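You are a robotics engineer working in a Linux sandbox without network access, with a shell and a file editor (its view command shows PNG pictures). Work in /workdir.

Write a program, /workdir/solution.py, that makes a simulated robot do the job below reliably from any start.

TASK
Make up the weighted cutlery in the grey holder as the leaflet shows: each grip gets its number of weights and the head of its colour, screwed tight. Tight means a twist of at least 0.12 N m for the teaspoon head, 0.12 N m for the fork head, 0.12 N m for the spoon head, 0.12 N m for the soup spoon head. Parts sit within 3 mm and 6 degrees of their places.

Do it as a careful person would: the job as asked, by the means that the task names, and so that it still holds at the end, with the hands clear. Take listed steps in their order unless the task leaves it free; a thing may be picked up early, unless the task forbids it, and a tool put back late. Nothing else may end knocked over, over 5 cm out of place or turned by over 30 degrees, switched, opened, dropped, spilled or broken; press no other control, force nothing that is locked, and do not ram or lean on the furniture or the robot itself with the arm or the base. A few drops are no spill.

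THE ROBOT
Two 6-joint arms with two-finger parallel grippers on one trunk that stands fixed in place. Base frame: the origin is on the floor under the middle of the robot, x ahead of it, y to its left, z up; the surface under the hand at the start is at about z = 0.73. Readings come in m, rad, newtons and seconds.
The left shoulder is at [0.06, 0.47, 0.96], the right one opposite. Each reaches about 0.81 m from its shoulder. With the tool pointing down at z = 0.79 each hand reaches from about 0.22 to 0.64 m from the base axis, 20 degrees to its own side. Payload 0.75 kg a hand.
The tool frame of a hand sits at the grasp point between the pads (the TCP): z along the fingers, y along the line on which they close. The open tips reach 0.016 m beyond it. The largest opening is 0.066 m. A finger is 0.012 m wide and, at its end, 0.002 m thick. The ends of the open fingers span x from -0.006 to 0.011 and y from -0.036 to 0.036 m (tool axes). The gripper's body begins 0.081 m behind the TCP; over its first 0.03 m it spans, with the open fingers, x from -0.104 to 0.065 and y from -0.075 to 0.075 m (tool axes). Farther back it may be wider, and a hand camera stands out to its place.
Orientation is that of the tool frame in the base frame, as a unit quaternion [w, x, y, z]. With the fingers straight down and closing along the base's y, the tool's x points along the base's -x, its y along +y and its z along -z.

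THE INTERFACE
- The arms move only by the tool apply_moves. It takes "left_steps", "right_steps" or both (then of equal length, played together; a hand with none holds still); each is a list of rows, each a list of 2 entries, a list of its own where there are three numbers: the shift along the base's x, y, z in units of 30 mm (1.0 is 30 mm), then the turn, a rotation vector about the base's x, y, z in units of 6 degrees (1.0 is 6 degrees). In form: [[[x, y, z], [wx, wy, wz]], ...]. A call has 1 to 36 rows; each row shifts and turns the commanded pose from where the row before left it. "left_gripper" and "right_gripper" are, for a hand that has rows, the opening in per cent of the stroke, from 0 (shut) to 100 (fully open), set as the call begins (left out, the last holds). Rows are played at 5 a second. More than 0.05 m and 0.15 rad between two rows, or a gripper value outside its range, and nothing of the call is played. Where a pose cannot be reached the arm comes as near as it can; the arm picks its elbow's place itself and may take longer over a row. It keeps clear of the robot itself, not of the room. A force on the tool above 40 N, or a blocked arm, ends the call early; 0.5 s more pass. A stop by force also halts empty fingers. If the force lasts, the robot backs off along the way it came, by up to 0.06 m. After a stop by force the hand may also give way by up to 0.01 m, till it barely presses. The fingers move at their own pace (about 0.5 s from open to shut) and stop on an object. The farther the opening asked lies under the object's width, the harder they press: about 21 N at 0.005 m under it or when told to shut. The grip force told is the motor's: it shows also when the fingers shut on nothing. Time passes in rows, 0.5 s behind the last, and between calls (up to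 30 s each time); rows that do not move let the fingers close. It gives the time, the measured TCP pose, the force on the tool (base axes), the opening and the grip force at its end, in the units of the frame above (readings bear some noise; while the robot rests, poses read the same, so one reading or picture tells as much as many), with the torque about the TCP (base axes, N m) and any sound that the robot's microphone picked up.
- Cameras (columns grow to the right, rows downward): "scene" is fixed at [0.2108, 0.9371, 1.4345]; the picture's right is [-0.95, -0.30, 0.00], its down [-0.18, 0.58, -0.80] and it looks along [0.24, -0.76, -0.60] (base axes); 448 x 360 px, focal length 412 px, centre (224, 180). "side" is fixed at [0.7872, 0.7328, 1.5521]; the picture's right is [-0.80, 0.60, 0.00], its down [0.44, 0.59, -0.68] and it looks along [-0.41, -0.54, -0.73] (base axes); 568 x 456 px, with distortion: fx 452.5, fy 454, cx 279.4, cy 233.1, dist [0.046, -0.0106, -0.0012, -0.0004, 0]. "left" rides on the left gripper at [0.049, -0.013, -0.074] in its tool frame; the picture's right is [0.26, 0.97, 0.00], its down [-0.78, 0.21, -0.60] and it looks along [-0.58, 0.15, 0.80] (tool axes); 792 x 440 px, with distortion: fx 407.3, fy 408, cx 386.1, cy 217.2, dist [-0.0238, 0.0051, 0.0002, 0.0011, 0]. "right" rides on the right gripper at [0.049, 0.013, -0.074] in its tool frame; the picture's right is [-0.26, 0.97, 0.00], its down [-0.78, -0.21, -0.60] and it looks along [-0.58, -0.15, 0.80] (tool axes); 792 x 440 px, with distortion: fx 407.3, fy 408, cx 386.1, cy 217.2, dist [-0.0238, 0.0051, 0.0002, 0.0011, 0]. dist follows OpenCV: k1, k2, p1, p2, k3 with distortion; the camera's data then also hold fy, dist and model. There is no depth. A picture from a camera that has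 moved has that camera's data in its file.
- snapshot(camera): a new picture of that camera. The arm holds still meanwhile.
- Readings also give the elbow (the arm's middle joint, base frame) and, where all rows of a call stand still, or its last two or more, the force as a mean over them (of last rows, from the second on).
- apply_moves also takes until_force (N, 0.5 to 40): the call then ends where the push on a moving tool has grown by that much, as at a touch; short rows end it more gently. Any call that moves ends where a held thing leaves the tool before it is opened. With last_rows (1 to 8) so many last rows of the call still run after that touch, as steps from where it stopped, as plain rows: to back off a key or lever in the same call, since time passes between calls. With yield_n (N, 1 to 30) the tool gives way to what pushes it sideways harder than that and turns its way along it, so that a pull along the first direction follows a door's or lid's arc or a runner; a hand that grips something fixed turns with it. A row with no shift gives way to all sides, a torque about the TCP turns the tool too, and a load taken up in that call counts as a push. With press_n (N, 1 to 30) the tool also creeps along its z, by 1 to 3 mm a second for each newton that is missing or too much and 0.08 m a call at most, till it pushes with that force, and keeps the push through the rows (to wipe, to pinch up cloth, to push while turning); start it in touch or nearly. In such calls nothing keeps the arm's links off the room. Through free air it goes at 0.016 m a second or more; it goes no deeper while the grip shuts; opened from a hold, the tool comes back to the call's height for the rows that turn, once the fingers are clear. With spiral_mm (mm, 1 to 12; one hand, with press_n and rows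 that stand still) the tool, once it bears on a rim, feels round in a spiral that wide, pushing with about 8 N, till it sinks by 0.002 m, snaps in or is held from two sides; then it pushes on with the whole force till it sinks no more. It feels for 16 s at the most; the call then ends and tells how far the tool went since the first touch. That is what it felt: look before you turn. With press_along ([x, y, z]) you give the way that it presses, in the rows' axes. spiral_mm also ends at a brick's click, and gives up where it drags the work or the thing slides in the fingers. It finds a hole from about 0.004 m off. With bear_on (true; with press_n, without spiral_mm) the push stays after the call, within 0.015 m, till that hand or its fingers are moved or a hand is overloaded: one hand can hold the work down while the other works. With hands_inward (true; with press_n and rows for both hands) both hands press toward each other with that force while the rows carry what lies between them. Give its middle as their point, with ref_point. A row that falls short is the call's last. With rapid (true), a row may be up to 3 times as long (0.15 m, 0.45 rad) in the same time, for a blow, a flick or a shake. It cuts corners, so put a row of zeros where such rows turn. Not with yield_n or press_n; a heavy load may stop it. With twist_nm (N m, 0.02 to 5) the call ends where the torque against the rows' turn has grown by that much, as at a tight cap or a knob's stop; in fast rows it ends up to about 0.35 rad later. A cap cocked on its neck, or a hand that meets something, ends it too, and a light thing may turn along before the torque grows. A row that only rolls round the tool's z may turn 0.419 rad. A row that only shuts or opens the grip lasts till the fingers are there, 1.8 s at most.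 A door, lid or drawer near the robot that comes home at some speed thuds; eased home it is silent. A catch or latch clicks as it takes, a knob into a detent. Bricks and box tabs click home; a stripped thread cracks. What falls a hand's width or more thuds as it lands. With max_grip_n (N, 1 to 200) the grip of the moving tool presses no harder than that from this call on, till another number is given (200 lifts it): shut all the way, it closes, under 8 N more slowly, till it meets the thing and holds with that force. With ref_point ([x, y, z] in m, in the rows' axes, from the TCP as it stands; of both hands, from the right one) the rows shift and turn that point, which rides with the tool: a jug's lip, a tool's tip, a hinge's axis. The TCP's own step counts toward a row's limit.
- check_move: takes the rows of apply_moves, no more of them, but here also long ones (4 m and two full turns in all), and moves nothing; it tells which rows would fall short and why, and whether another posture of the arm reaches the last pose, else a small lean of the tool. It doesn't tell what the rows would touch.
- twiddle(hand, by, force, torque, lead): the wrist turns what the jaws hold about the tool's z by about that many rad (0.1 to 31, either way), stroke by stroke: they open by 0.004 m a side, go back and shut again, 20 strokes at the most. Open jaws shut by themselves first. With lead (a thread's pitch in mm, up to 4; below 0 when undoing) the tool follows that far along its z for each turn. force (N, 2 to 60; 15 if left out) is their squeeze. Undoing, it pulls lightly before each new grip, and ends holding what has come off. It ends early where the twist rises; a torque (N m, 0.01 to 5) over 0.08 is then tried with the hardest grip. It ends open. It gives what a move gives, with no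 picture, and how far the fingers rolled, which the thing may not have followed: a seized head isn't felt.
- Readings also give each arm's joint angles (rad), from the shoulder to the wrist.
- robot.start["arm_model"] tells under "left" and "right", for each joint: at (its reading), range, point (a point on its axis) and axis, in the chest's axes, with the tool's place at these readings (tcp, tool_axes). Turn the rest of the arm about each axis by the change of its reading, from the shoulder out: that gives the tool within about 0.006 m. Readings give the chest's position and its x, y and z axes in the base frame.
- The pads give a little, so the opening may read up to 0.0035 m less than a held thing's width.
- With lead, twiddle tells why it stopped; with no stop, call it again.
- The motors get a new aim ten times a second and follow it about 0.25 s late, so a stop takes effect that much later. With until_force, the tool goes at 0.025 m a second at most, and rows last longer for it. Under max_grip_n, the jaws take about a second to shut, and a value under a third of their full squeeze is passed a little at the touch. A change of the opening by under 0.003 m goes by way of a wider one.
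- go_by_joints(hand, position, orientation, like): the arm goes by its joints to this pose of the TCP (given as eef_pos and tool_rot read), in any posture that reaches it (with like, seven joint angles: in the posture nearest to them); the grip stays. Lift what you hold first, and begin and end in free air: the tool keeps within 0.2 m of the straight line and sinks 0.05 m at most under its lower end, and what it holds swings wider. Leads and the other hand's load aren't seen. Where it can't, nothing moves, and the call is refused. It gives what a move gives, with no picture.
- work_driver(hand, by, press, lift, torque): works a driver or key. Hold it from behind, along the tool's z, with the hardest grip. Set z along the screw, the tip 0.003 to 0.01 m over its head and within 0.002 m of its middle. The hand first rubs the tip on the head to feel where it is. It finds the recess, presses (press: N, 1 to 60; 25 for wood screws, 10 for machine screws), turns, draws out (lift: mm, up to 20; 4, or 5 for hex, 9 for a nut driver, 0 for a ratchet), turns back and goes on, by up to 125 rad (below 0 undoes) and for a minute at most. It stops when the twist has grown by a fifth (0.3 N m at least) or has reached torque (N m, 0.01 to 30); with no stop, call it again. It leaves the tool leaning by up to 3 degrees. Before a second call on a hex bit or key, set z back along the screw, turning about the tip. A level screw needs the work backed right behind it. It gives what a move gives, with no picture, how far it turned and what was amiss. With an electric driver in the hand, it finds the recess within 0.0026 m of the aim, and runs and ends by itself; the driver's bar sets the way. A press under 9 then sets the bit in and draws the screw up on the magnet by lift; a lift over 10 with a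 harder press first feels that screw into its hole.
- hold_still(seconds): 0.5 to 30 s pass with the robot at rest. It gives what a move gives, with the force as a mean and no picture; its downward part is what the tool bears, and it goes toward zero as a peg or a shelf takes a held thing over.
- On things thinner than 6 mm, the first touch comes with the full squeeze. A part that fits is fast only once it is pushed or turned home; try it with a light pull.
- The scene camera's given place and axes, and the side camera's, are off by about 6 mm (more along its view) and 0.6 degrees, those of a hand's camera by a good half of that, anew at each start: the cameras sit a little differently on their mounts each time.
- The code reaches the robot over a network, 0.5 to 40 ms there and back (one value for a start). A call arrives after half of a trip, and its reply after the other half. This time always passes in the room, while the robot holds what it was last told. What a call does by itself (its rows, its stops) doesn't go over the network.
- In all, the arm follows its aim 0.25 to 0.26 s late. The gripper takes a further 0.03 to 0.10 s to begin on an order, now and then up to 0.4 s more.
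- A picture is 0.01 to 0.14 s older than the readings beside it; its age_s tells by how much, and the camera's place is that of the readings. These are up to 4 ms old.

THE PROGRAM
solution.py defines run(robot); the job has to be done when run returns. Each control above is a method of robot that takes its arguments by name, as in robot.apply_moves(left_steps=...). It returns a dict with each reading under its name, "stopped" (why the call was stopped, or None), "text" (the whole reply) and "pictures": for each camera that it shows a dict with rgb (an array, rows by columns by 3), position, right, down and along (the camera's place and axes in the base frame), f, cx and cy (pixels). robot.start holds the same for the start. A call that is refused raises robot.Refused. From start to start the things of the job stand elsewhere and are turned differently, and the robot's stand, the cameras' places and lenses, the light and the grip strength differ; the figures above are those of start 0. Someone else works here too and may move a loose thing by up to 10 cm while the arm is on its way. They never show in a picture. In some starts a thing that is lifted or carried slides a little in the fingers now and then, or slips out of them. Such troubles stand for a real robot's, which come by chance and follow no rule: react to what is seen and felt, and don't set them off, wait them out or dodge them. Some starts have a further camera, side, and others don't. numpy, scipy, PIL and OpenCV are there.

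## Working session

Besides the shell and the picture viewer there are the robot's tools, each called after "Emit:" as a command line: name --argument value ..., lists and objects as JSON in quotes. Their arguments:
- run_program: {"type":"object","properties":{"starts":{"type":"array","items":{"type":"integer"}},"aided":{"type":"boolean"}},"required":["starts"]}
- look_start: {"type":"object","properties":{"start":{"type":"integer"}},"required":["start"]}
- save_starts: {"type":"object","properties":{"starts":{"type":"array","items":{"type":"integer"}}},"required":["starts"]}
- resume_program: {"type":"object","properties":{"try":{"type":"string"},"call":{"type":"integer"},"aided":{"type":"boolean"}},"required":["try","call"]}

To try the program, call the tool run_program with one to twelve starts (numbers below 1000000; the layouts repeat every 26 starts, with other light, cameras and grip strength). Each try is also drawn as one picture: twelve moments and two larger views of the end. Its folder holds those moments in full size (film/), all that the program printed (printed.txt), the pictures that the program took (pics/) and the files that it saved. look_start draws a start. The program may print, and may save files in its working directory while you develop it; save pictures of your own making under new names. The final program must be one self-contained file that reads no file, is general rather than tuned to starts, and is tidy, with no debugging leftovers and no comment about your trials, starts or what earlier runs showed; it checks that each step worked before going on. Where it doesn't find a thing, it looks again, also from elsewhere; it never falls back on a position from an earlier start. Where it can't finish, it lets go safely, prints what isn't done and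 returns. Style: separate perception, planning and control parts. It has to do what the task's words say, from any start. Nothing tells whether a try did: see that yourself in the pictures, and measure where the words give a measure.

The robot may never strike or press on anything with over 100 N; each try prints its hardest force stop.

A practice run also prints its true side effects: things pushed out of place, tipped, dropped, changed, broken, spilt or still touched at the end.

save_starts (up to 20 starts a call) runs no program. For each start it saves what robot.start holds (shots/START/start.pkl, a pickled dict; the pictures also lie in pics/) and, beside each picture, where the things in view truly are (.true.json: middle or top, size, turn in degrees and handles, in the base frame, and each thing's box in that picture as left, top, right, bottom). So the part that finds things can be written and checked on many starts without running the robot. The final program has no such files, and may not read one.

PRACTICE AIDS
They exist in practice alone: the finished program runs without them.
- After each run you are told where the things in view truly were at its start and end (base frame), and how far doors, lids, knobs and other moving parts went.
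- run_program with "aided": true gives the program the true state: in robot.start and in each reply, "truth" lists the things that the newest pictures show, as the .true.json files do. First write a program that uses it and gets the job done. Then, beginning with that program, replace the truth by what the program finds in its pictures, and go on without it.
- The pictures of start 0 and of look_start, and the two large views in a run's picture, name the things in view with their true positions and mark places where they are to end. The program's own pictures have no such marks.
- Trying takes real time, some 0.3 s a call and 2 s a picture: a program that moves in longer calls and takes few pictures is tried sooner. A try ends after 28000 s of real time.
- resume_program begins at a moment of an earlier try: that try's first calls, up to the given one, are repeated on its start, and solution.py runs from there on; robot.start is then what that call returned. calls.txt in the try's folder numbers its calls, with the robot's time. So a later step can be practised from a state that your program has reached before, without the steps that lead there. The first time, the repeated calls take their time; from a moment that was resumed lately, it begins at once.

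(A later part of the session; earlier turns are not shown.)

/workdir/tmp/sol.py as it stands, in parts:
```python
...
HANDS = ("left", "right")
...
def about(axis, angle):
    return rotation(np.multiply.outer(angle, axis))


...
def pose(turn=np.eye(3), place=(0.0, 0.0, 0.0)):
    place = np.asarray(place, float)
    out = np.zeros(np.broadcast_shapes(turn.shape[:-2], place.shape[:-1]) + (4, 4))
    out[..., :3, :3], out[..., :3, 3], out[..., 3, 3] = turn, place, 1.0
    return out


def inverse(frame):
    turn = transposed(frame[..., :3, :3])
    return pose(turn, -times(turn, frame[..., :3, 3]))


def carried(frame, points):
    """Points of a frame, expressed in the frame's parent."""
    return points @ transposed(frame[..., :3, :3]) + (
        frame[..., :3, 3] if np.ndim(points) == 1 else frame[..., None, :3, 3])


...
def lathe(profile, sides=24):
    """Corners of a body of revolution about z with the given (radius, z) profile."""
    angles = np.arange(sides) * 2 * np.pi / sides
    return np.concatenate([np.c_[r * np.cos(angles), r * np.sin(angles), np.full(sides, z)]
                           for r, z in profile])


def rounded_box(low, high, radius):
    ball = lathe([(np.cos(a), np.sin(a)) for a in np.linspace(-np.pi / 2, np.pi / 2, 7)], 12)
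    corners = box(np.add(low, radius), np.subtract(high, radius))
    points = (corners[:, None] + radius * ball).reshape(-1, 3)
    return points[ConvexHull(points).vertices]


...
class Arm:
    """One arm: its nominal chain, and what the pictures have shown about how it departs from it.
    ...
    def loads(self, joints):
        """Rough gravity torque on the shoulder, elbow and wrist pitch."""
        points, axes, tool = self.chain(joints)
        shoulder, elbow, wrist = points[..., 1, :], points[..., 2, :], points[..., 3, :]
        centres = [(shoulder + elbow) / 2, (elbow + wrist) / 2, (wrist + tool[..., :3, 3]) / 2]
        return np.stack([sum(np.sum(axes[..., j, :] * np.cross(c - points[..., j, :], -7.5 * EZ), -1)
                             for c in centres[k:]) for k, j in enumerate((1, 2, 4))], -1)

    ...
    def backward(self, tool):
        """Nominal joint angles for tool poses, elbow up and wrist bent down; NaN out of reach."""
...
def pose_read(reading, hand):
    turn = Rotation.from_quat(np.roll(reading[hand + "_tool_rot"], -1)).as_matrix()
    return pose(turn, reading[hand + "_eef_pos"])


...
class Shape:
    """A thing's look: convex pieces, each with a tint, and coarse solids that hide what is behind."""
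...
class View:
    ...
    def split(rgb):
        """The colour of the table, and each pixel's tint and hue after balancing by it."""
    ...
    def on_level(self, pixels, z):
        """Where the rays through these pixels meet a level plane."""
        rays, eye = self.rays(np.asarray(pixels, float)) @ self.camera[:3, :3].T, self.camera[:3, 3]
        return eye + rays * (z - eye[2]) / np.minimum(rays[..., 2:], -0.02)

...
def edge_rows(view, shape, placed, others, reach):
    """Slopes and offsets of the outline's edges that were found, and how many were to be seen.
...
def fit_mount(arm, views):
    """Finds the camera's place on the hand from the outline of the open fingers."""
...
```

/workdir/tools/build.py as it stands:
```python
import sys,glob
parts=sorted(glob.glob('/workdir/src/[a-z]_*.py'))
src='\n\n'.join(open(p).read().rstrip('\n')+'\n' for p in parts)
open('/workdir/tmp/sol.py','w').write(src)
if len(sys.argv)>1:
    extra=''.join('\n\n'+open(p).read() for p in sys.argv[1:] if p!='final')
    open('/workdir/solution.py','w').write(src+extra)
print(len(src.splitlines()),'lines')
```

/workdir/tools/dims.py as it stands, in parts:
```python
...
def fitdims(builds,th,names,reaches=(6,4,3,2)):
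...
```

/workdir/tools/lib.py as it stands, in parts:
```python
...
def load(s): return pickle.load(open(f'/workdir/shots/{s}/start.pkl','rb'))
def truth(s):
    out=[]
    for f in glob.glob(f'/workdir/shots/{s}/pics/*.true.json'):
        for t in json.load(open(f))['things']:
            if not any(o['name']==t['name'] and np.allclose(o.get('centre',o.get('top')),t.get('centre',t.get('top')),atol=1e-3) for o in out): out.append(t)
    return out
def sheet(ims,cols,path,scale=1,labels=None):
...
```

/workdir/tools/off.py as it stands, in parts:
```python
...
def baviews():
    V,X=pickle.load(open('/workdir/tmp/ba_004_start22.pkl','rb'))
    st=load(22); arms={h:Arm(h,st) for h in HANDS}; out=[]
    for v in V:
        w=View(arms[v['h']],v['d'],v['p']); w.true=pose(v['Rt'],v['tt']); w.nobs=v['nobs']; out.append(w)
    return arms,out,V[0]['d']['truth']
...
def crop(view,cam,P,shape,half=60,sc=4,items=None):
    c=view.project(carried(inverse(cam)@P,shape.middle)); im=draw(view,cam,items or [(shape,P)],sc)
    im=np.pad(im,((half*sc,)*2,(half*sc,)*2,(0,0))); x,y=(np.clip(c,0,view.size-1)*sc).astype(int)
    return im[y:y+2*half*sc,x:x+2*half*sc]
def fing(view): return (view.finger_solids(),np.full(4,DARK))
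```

View /workdir/tmp/a.png

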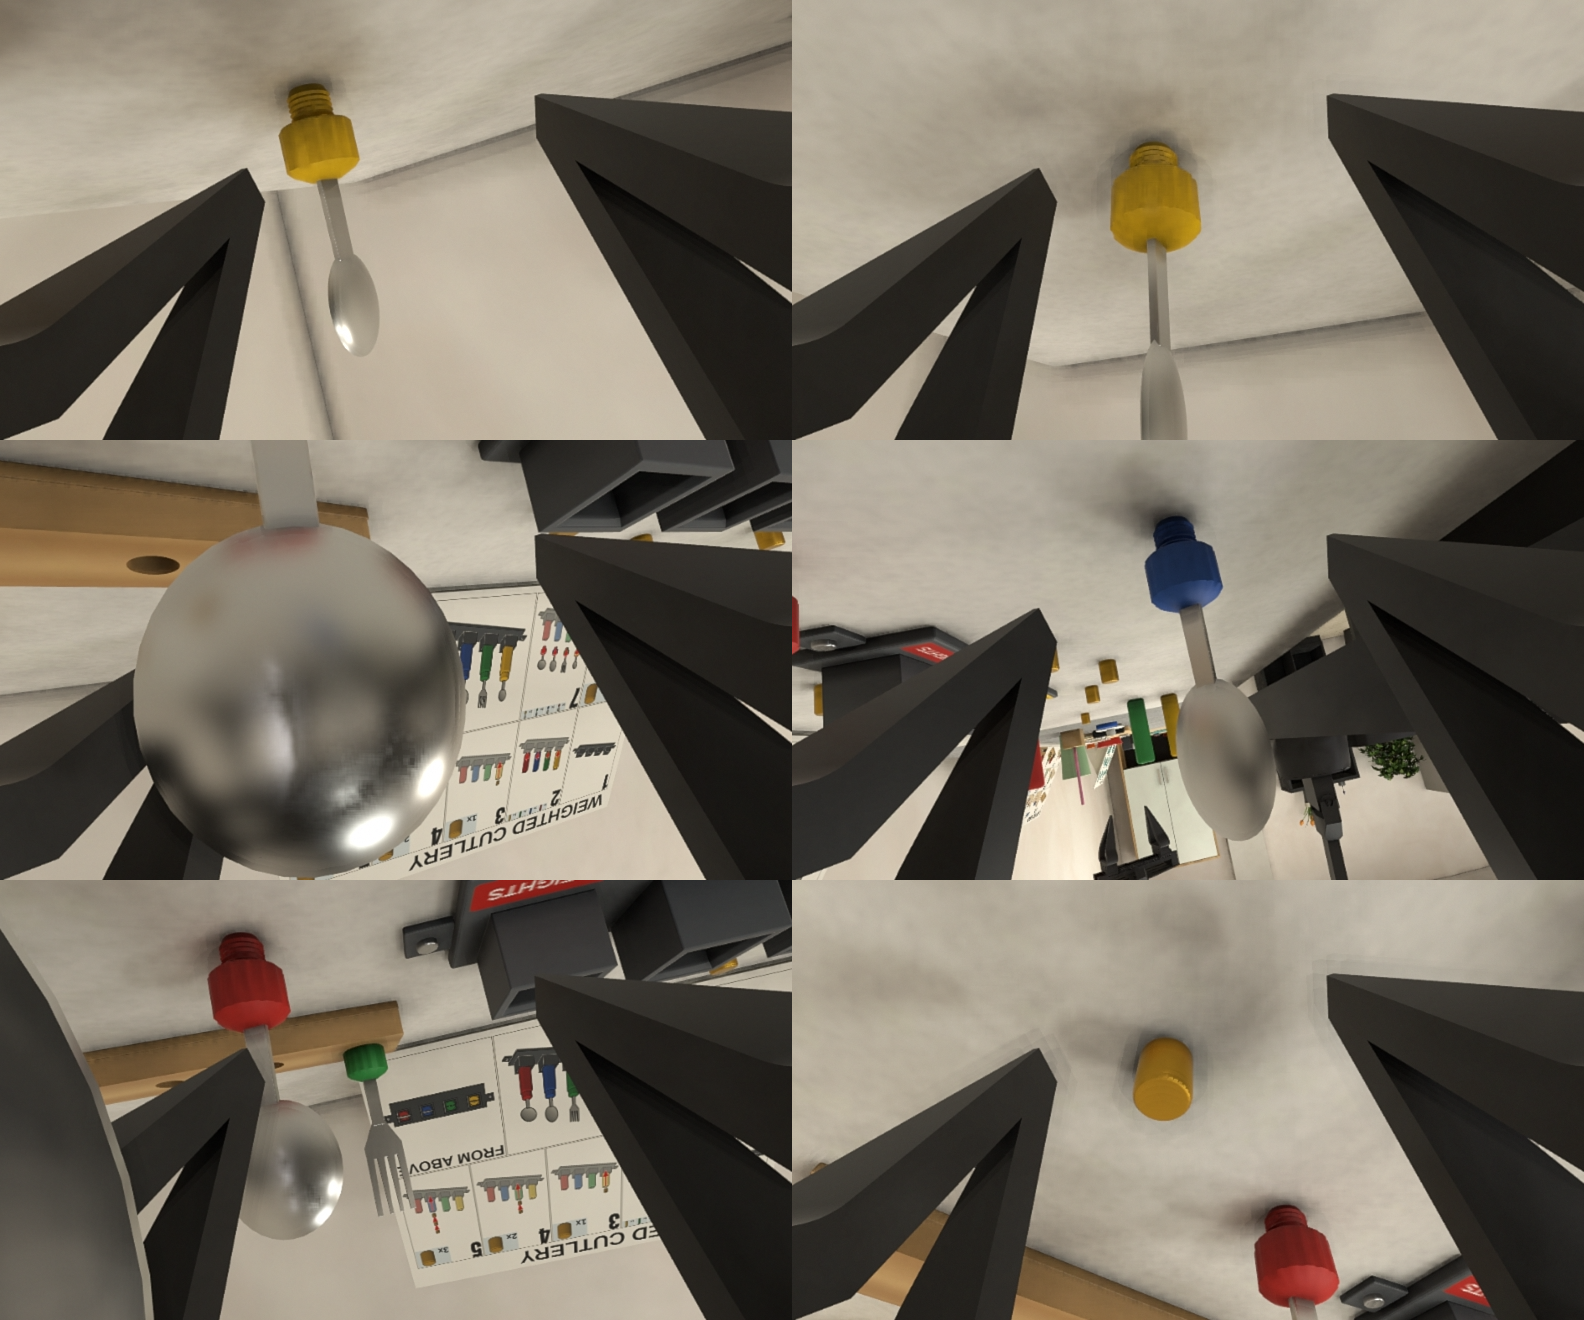

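```bash
cd /workdir && cat > tmp/t4.py <<'EOF'
from off import *
for run,s in(('003_start0',0),('004_start22',22),('004_start12',12)):
    L=pickle.load(open(f'/workdir/runs/{run}/log.pkl','rb')); st=load(s)
    for h in HANDS:
        a=Arm(h,st); rows=[]; prev=None
        for l in L[1:]:
            if l['pictures'] or 'out of reach' in l['text'] or l['stopped']: continue
            p,R=l['cmd'][h]; qc=a.backward(pose(R,p)); q=a.backward(pose_read(l,h))
            if prev is not None and np.abs(qc-prev[0]).max()>1e-5: rows.append((q-prev[1],qc-q,a.loads(q),l['tag'],qc-prev[0],q))
            prev=(qc,q)
        if len(rows)<5: continue
        print(run,h,len(rows))
        dq=np.array([r[0] for r in rows]); e=np.array([r[1] for r in rows])
        for j in range(6):
            p=e[dq[:,j]>.02,j]*1e3; n=e[dq[:,j]<-.02,j]*1e3
            if len(p) and len(n): print('  j',j,'up %.1f+-%.1f  down %.1f+-%.1f'%(np.median(p),p.std(),np.median(n),n.std()),len(p),len(n))
        if s==0:
            for r in rows[-22:]: print(r[3],'dcmd',r[4]*1e3,'moved',r[0]*1e3,'lag',r[1]*1e3)
EOF
./py tmp/t4.py
```

```text
003_start0 left 40
  j 0 up -47.3+-301.2  down 5.8+-7.0 6 2
  j 1 up 26.9+-58.8  down 317.8+-230.7 4 4
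  j 2 up -213.4+-207.6  down -17.9+-80.6 4 4
  j 3 up 67.6+-28.9  down 152.4+-244.5 3 4
  j 4 up 3.1+-196.1  down 49.8+-99.2 3 4
  j 5 up -42.0+-320.5  down -5.6+-110.1 5 3
z-1 dcmd [ 0.    0.44  2.71  0.   -3.15 -0.  ] moved [ 0.5   0.09  0.19 -1.01 -2.01  0.61] lag [ 0.28  6.98  1.44  0.29 -3.95  0.24]
z-1 dcmd [ 0.    0.45  2.7   0.   -3.14 -0.  ] moved [ 0.08  0.52 -0.43  0.   -0.09  0.08] lag [ 0.19  6.91  4.56  0.29 -7.01  0.16]
z-1 dcmd [ 0.    0.46  2.68  0.   -3.14 -0.  ] moved [ 0.55  2.02  2.7  -1.01 -6.45  0.67] lag [-0.36  5.35  4.54  1.3  -3.7  -0.51]
z-1 dcmd [ 0.    0.47  2.67  0.   -3.13 -0.  ] moved [-0.36 -1.04  2.2   0.72 -3.89 -0.44] lag [ 0.    6.85  5.01  0.58 -2.94 -0.07]
z-1 dcmd [ 0.    0.48  2.65  0.   -3.13 -0.  ] moved [ 0.44  1.69 -1.81 -0.72  2.86  0.52] lag [-0.44  5.64  9.48  1.3  -8.93 -0.59]
z-1 dcmd [ 0.    0.49  2.64  0.   -3.13 -0.  ] moved [-0.47 -0.48  3.38  0.72 -5.64 -0.56] lag [ 0.04  6.61  8.74  0.58 -6.42 -0.04]
z+2 dcmd [ 0.   -0.96 -5.29 -0.    6.26  0.  ] moved [ 0.    0.13  0.81 -0.   -0.94  0.  ] lag [ 0.04  5.51  2.64  0.58  0.78 -0.04]
z+2 dcmd [ 0.   -0.92 -5.35 -0.    6.27  0.  ] moved [ 0.3   3.03 -1.76 -0.43  5.93  0.35] lag [-0.26  1.56 -0.95  1.01  1.12 -0.38]
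z+2 dcmd [ 0.   -0.88 -5.41 -0.    6.29  0.  ] moved [ 0.28  0.12 -4.18 -0.72  6.8   0.36] lag [-0.54  0.55 -2.18  1.73  0.62 -0.74]
z+2 dcmd [ 0.   -0.84 -5.47 -0.    6.31  0.  ] moved [ 0.05  0.61 -5.95  0.    5.34  0.04] lag [-0.58 -0.9  -1.7   1.73  1.59 -0.77]
z+2 dcmd [ 0.   -0.8  -5.52 -0.    6.32  0.  ] moved [-1.04 -0.02 -5.66  0.99  7.4  -1.15] lag [ 0.45 -1.68 -1.56  0.73  0.51  0.38]
z+2 dcmd [ 0.   -0.75 -5.58 -0.    6.34  0.  ] moved [ 0.55  0.61 -6.95  0.01  6.33  0.55] lag [-0.1  -3.05 -0.2   0.72  0.51 -0.17]
z+2 dcmd [ 0.   -0.71 -5.64 -0.    6.36  0.  ] moved [ 0.03 -1.41 -3.6   0.    5.01  0.03] lag [-0.13 -2.35 -2.24  0.72  1.85 -0.2 ]
z+2 dcmd [ 0.   -0.67 -5.7  -0.    6.37  0.  ] moved [-0.11 -0.33 -5.54 -0.    5.87 -0.12] lag [-0.02 -2.69 -2.4   0.72  2.36 -0.08]
view dcmd [ 183.33  178.97 -202.6    -0.14    7.51  187.35] moved [ 182.54  167.29 -189.02    0.58    2.87  184.49] lag [  0.78   8.98 -15.98   0.     7.     2.78]
view dcmd [ -82.46  251.11 -393.26  216.63  420.31  -35.9 ] moved [ -80.48  254.36 -404.51  209.78  424.21  -27.54] lag [-1.2   5.73 -4.73  6.84  3.1  -5.58]
view dcmd [  81.46  -99.25  146.61 -214.13 -151.   -662.94] moved [  93.84 -154.47  225.94 -190.16 -204.61 -649.23] lag [-13.58  60.96 -84.06 -17.14  56.71 -19.29]
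view dcmd [   7.77   17.88  -31.34  170.37 -135.25 1413.03] moved [  36.26   34.02  -95.61   85.59  -56.93 1435.74] lag [-42.08  44.81 -19.78  67.65 -21.61 -42.01]
view dcmd [ -174.76  -161.     273.82  -321.92   -47.65 -2448.99] moved [ -229.65  -225.67   398.45  -198.05  -112.09 -2711.75] lag [  12.81  109.47 -144.41  -56.22   42.83  220.75]
view dcmd [ 305.49  116.25 -607.93  300.95  511.39 1941.97] moved [ 370.91   74.84 -553.13  175.99  477.83 1972.34] lag [ -52.61  150.88 -199.2    68.74   76.4   190.38]
view dcmd [-256.83  -92.08  829.86 -151.9  -848.47 -326.5 ] moved [   26.74  -467.35  1250.76  -405.06 -1016.78   137.05] lag [-336.18  526.15 -620.1   321.9   244.71 -273.17]
view dcmd [  25.42 -763.99  885.27 -127.87 -454.53 -249.71] moved [ 525.85 -800.71  547.52 -339.93  161.49  218.75] lag [-836.61  562.87 -282.36  533.97 -371.31 -741.63]
004_start22 left 39
  j 0 up -1.1+-5.2  down 4.9+-4.8 20 19
  j 1 up 2.5+-7.5  down -20.5+-9.2 21 17
  j 2 up 2.8+-9.0  down -2.1+-11.8 20 19
  j 3 up -4.1+-12.1  down -9.6+-15.7 18 20
  j 4 up 3.8+-10.1  down -8.1+-8.3 20 19
  j 5 up 1.7+-9.5  down 1.6+-8.9 18 20
004_start22 right 38
  j 0 up 6.4+-6.7  down 5.4+-3.4 16 19
  j 1 up 8.3+-6.1  down -19.0+-7.7 18 18
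  j 2 up 20.1+-15.0  down 2.7+-10.6 18 20
  j 3 up -12.5+-6.2  down -18.0+-13.9 18 19
  j 4 up -9.4+-15.8  down -18.3+-16.1 18 20
  j 5 up 7.5+-13.3  down 5.0+-9.0 19 18
004_start12 left 39
  j 0 up 3.3+-6.3  down 7.9+-6.6 19 20
  j 1 up 0.1+-8.9  down -24.0+-7.8 20 17
  j 2 up 15.1+-11.2  down 1.8+-14.0 20 19
  j 3 up -10.6+-10.7  down -16.4+-13.1 18 20
  j 4 up -8.1+-13.3  down -9.7+-12.0 20 19
  j 5 up 3.6+-9.0  down 5.3+-9.4 18 20
004_start12 right 38
  j 0 up 5.8+-6.7  down 2.0+-4.2 16 19
  j 1 up 4.9+-6.4  down -24.7+-8.0 17 18
  j 2 up 21.3+-16.2  down 7.6+-11.5 18 20
  j 3 up -7.5+-7.6  down -14.0+-13.2 18 19
  j 4 up -7.2+-15.7  down -21.0+-13.9 18 20
  j 5 up 7.8+-13.2  down 3.1+-10.0 19 18
```

```bash
cd /workdir && ./py - <<'EOF'
from lib import *
for s in (8,9,11,20,23):
    for t in truth(s):
        if 'head' in t['name']: print(s,{k:v for k,v in t.items() if k!='box'})
z=[(t['name'],t['size'],t['foot_top_z'],t['tilt']) for s in range(26) for t in truth(s) if 'head' in t['name']]
import collections; print(collections.Counter(map(str,z)))
EOF
cat > tmp/t5.py <<'EOF'
from dims import *
arms,V,T=baviews()
for h in HANDS: fit_mount(arms[h],[v for v in V if v.arm.hand==h and v.width>.06][:4])
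V=[v for v in V if v.nobs>30]; vs=[(v,v.true) for v in V]
ims=[]
for v in V:
    for tint in (RED,BLUE):
        n,lab,st,c=cv2.connectedComponentsWithStats((v.tints==tint).astype(np.uint8)); v.camera=v.true
        for i in range(1,n):
            p=v.on_level(c[i],.752)
            if st[i,4]>400 and p[1]<-.06 and p[0]<.6: print(tint,p.round(3)*1000,end=';')
EOF
./py tmp/t5.py | cut -c1-900
```

```text
8 {'name': 'teaspoon head', 'centre': [0.345, 0.098, 0.744], 'size': [0.028, 0.028, 0.103], 'yaw': -96.0, 'tilt': 90, 'foot_top_z': [0.724, 0.764]}
8 {'name': 'fork head', 'centre': [0.569, -0.062, 0.799], 'size': [0.028, 0.028, 0.123], 'yaw': -91.0, 'tilt': 0, 'foot_top_z': [0.738, 0.861]}
9 {'name': 'teaspoon head', 'centre': [0.744, -0.303, 0.781], 'size': [0.028, 0.028, 0.103], 'yaw': 124.0, 'tilt': 0, 'foot_top_z': [0.73, 0.833]}
9 {'name': 'fork head', 'centre': [0.61, -0.152, 0.799], 'size': [0.028, 0.028, 0.123], 'yaw': -91.0, 'tilt': 0, 'foot_top_z': [0.738, 0.861]}
11 {'name': 'teaspoon head', 'centre': [0.565, -0.413, 0.781], 'size': [0.028, 0.028, 0.103], 'yaw': -116.0, 'tilt': 0, 'foot_top_z': [0.73, 0.833]}
11 {'name': 'fork head', 'centre': [0.562, -0.121, 0.799], 'size': [0.028, 0.028, 0.123], 'yaw': -107.0, 'tilt': 0, 'foot_top_z': [0.738, 0.861]}
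20 {'name': 'teaspoon head', 'centre': [0.597, -0.418, 0.781], 'size': [0.028, 0.028, 0.103], 'yaw': 133.0, 'tilt': 0, 'foot_top_z': [0.73, 0.833]}
20 {'name': 'fork head', 'centre': [0.589, -0.169, 0.799], 'size': [0.028, 0.028, 0.123], 'yaw': -79.0, 'tilt': 0, 'foot_top_z': [0.738, 0.861]}
23 {'name': 'teaspoon head', 'centre': [0.3, -0.155, 0.781], 'size': [0.028, 0.028, 0.103], 'yaw': -180.0, 'tilt': 0, 'foot_top_z': [0.73, 0.833]}
23 {'name': 'fork head', 'centre': [0.641, -0.092, 0.799], 'size': [0.028, 0.028, 0.123], 'yaw': -101.0, 'tilt': 0, 'foot_top_z': [0.738, 0.861]}
23 {'name': 'spoon head', 'centre': [0.495, -0.259, 0.741], 'size': [0.037, 0.028, 0.119], 'yaw': 73.0, 'tilt': 96, 'foot_top_z': [0.718, 0.764]}
Counter({"('fork head', [0.028, 0.028, 0.123], [0.738, 0.861], 0)": 26, "('teaspoon head', [0.028, 0.028, 0.103], [0.73, 0.833], 0)": 25, "('teaspoon head', [0.028, 0.028, 0.103], [0.724, 0.764], 90)": 1, "('spoon head', [0.037, 0.028, 0.119], [0.718, 0.764], 96)": 1})
2 [ 438. -141.  752.];5 [ 299. -115.  752.];2 [ 439. -139.  752.];5 [ 301. -112.  752.];5 [ 301. -114.  752.];2 [ 438. -140.  752.];2 [ 440. -138.  752.];2 [ 438. -138.  752.];2 [ 439. -138.  752.];5 [ 300. -112.  752.];2 [ 438. -141.  752.];5 [ 302. -105.  752.];2 [ 439. -132.  752.];5 [ 301. -112.  752.];2 [ 438. -141.  752.];2 [ 439. -142.  752.];2 [ 439. -143.  752.];5 [ 300. -118.  752.];2 [ 439. -142.  752.];2 [ 439. -142.  752.];2 [ 439. -142.  752.];2 [ 438. -143.  752.];5 [ 300. -117.  752.];2 [ 438. -140.  752.];5 [ 299. -115.  752.];2 [ 438. -141.  752.];2 [ 438. -141.  752.];2 [ 438. -141.  752.];2 [ 438. -143.  752.];5 [ 300. -116.  752.];2 [ 440. -143.  752.];5 [ 300. -118.  752.];2 [ 439. -141.  752.];2 [ 438. -141.  752.];2 [ 439. -142.  752.];2 [ 439. -141.  752.];
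```

```bash
cd /workdir && cat > tmp/t5.py <<'EOF'
from dims import *
arms,V,T=baviews()
for h in HANDS: fit_mount(arms[h],[v for v in V if v.arm.hand==h and v.width>.06][:4])
V=[v for v in V if v.nobs>30]; vs=[(v,v.true) for v in V]
d=dict(rx=439,ry=-141,bx=300,by=-115,yx=657,yy=-301,sr=7.5,sl=13,cr=14,ct=30,tr=6,tt=35,swell=0.)
y=[t for t in T if 'teaspoon' in t['name']][0]['centre']; d['yx'],d['yy']=y[0]*1000,y[1]*1000
def builds(t):
    p=dict(zip(d,t*MM)); out=[]
    for c,k in(('red','r'),('blue','b'),('yellow','y')):
        pcs=[(lathe([(p['cr'],p['sl']),(p['cr'],p['ct']),(p['tr'],p['tt'])]),TINT[c]),(lathe([(p['sr']-MM,0),(p['sr'],MM),(p['sr'],p['sl'])]),TINT[c])]
        out.append((Shape(pcs),pose(place=[p[k+'x'],p[k+'y'],.73]),vs))
    return out
th=fitdims(builds,np.array(list(d.values()),float),list(d))
ims=[]
for sh,P,_ in builds(th):
    o=sorted(V,key=lambda v:-len(edge_rows(v,sh,inverse(v.true)@P,fing(v),3)[1]))
    ims+=[crop(v,v.true,P,sh,35,5) for v in o[:4]]
# grips + weights
G=[t for t in T if 'grip'==t['name'].split()[-1]][-1]
d2=dict(x=G['centre'][0]*1000,y=G['centre'][1]*1000,yaw=G['yaw'],half=14,r=3,swell=-.1)
def b2(t):
    p=dict(zip(d2,t*MM)); h=p['half']
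    return [(Shape([(rounded_box([-h,-h,0],[h,h,.108],p['r']),RED)]),pose(about(EZ,t[2]*DEG),[p['x'],p['y'],.73]),vs)]
fitdims(b2,np.array(list(d2.values()),float),list(d2))
d3=dict(x=560,y=-204,yaw=0,w=22,l=112,h=22,r=2.,swell=-.1)
def b3(t):
    p=dict(zip(d3,t*MM))
    return [(Shape([(rounded_box([-p['w'],-p['l'],-.002],[p['w'],p['l'],p['h']],p['r']),WOOD)]),pose(about(EZ,t[2]*DEG),[p['x'],p['y'],.73]),vs)]
th=fitdims(b3,np.array(list(d3.values()),float),list(d3),(20,12,6,4,2))
sh,P,_=b3(th)[0]
o=sorted(V,key=lambda v:-len(edge_rows(v,sh,inverse(v.true)@P,fing(v),3)[1]))
ims+=[crop(v,v.true,P,sh,175,1) for v in o[:4]]
print([t for t in T if 'fork' in t['name']])
sheet(ims,4,'/workdir/tmp/a.png')
EOF
./py tmp/t5.py
```

```text
6 n 1642 med 0.264
4 n 1572 med 0.236
3 n 1554 med 0.231
2 n 1545 med 0.223
rx=439.54 ry=-141.67 bx=300.05 by=-115.89 yx=662.04 yy=-295.12 sr=7.44 sl=14.69 cr=13.61 ct=29.59 tr=11.24 tt=31.64 swell=-0.18
6 n 396 med 0.112
4 n 392 med 0.108
3 n 392 med 0.098
2 n 390 med 0.097
x=500.39 y=328.98 yaw=-102.66 half=14.01 r=4.80 swell=0.26
20 n 1024 med 4.46
12 n 1048 med 3.23
6 n 818 med 2.38
4 n 667 med 1.779
2 n 443 med 1.022
x=552.28 y=-210.67 yaw=-3.51 w=23.23 l=122.23 h=12.35 r=7.16 swell=-0.84
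[{'name': 'fork head', 'centre': [0.563, -0.115, 0.799], 'size': [0.028, 0.028, 0.123], 'yaw': -102.0, 'tilt': 0, 'foot_top_z': [0.738, 0.861]}]
```

View /workdir/tmp/a.png

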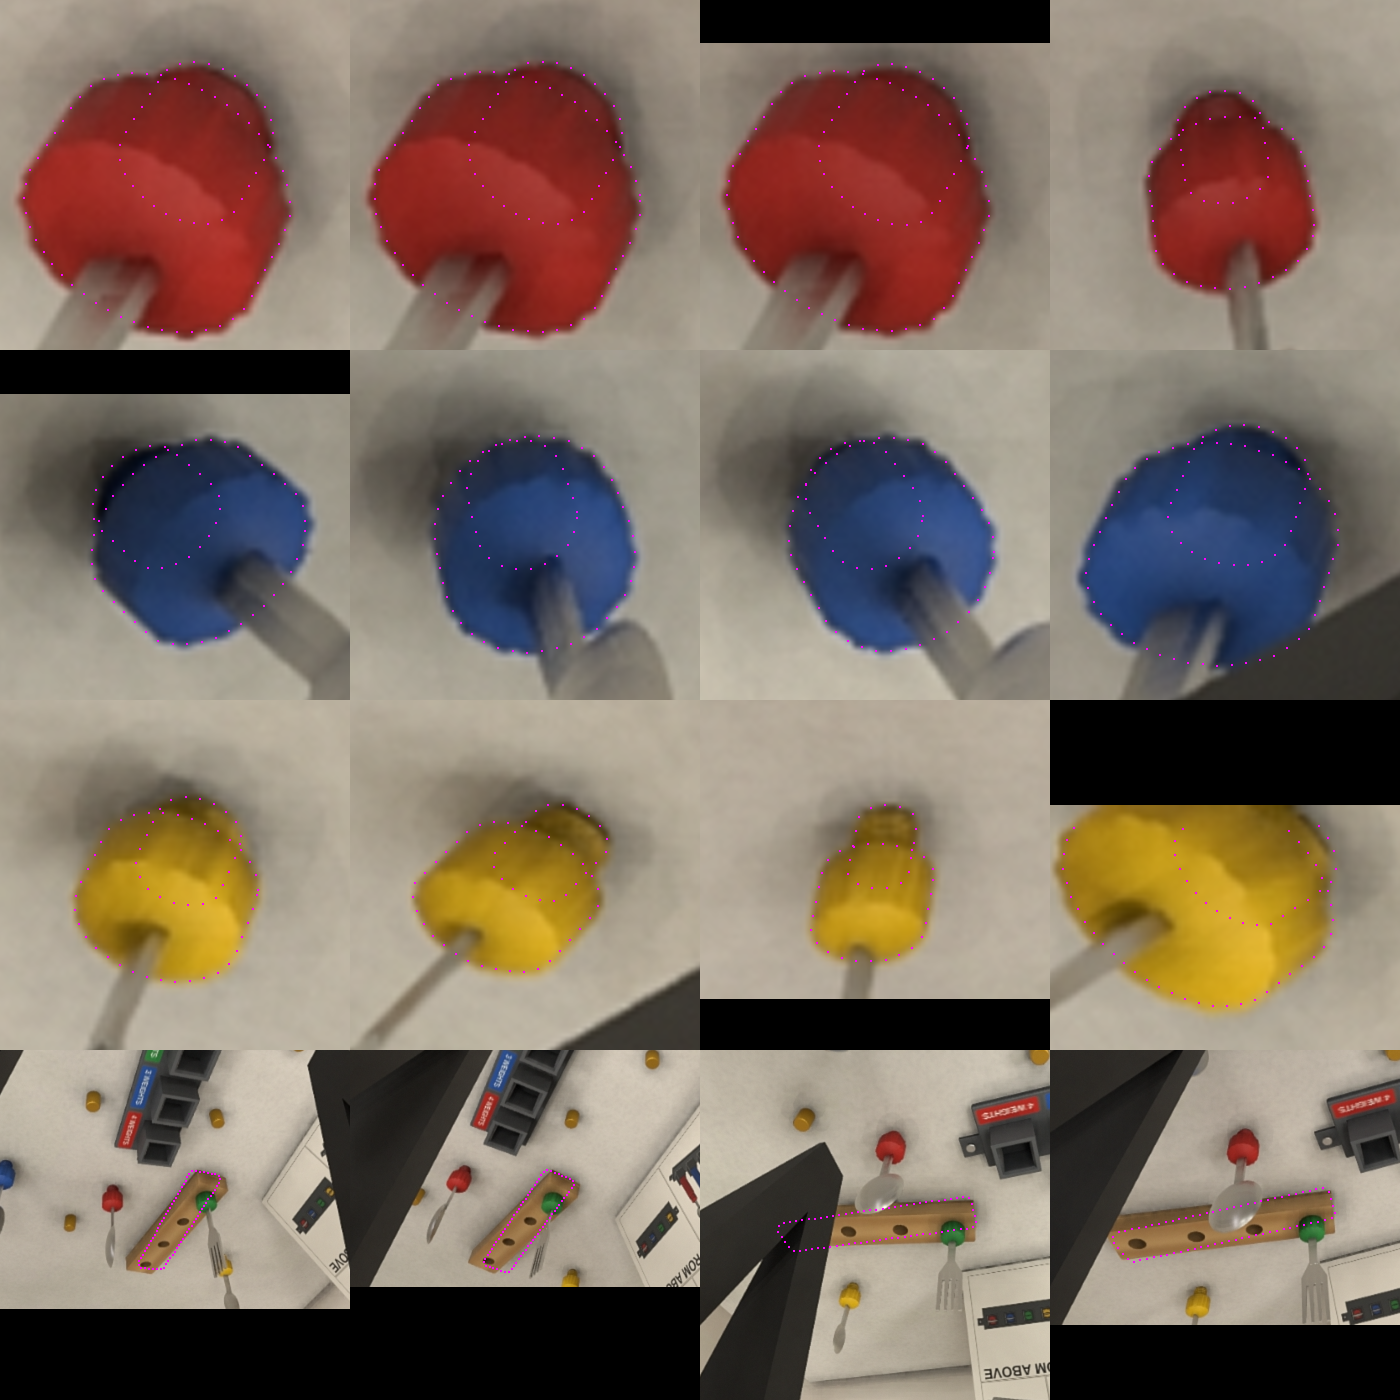

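```bash
cd /workdir && cat > tmp/t5.py <<'EOF'
from dims import *
arms,V,T=baviews()
for h in HANDS: fit_mount(arms[h],[v for v in V if v.arm.hand==h and v.width>.06][:4])
V=[v for v in V if v.nobs>30]; vs=[(v,v.true) for v in V]
ims=[]
d3=dict(x=563-19,y=-115-88,yaw=-12,w=22,l=112,h=22,r=2.,swell=-.1)
def b3(t):
    p=dict(zip(d3,t*MM))
    return [(Shape([(rounded_box([-p['w'],-p['l'],0],[p['w'],p['l'],p['h']],p['r']),WOOD)]),pose(about(EZ,t[2]*DEG),[p['x'],p['y'],.73]),vs)]
th=fitdims(b3,np.array(list(d3.values()),float),list(d3),(12,8,6,4,2))
sh,P,_=b3(th)[0]
print(carried(inverse(P),np.array([.563,-.115,.738])))
o=sorted(V,key=lambda v:-len(edge_rows(v,sh,inverse(v.true)@P,fing(v),3)[1]))
ims+=[crop(v,v.true,P,sh,120,2) for v in o[:3]]
pal=np.array([[220,220,220],[40,40,40],[255,0,0],[255,220,0],[0,200,0],[0,0,255],[160,100,40]],np.uint8)
for v in o[:3]:
    v.rgb=pal[v.tints]; ims.append(crop(v,v.true,P,sh,120,2))
sheet(ims,3,'/workdir/tmp/a.png')
EOF
./py tmp/t5.py
```

```text
12 n 1231 med 0.217
8 n 1243 med 0.212
6 n 1238 med 0.206
4 n 1230 med 0.199
2 n 1222 med 0.194
x=544.00 y=-205.55 yaw=-11.93 w=23.60 l=117.19 h=22.47 r=1.51 swell=-0.58
[-0.    0.09  0.01]
```

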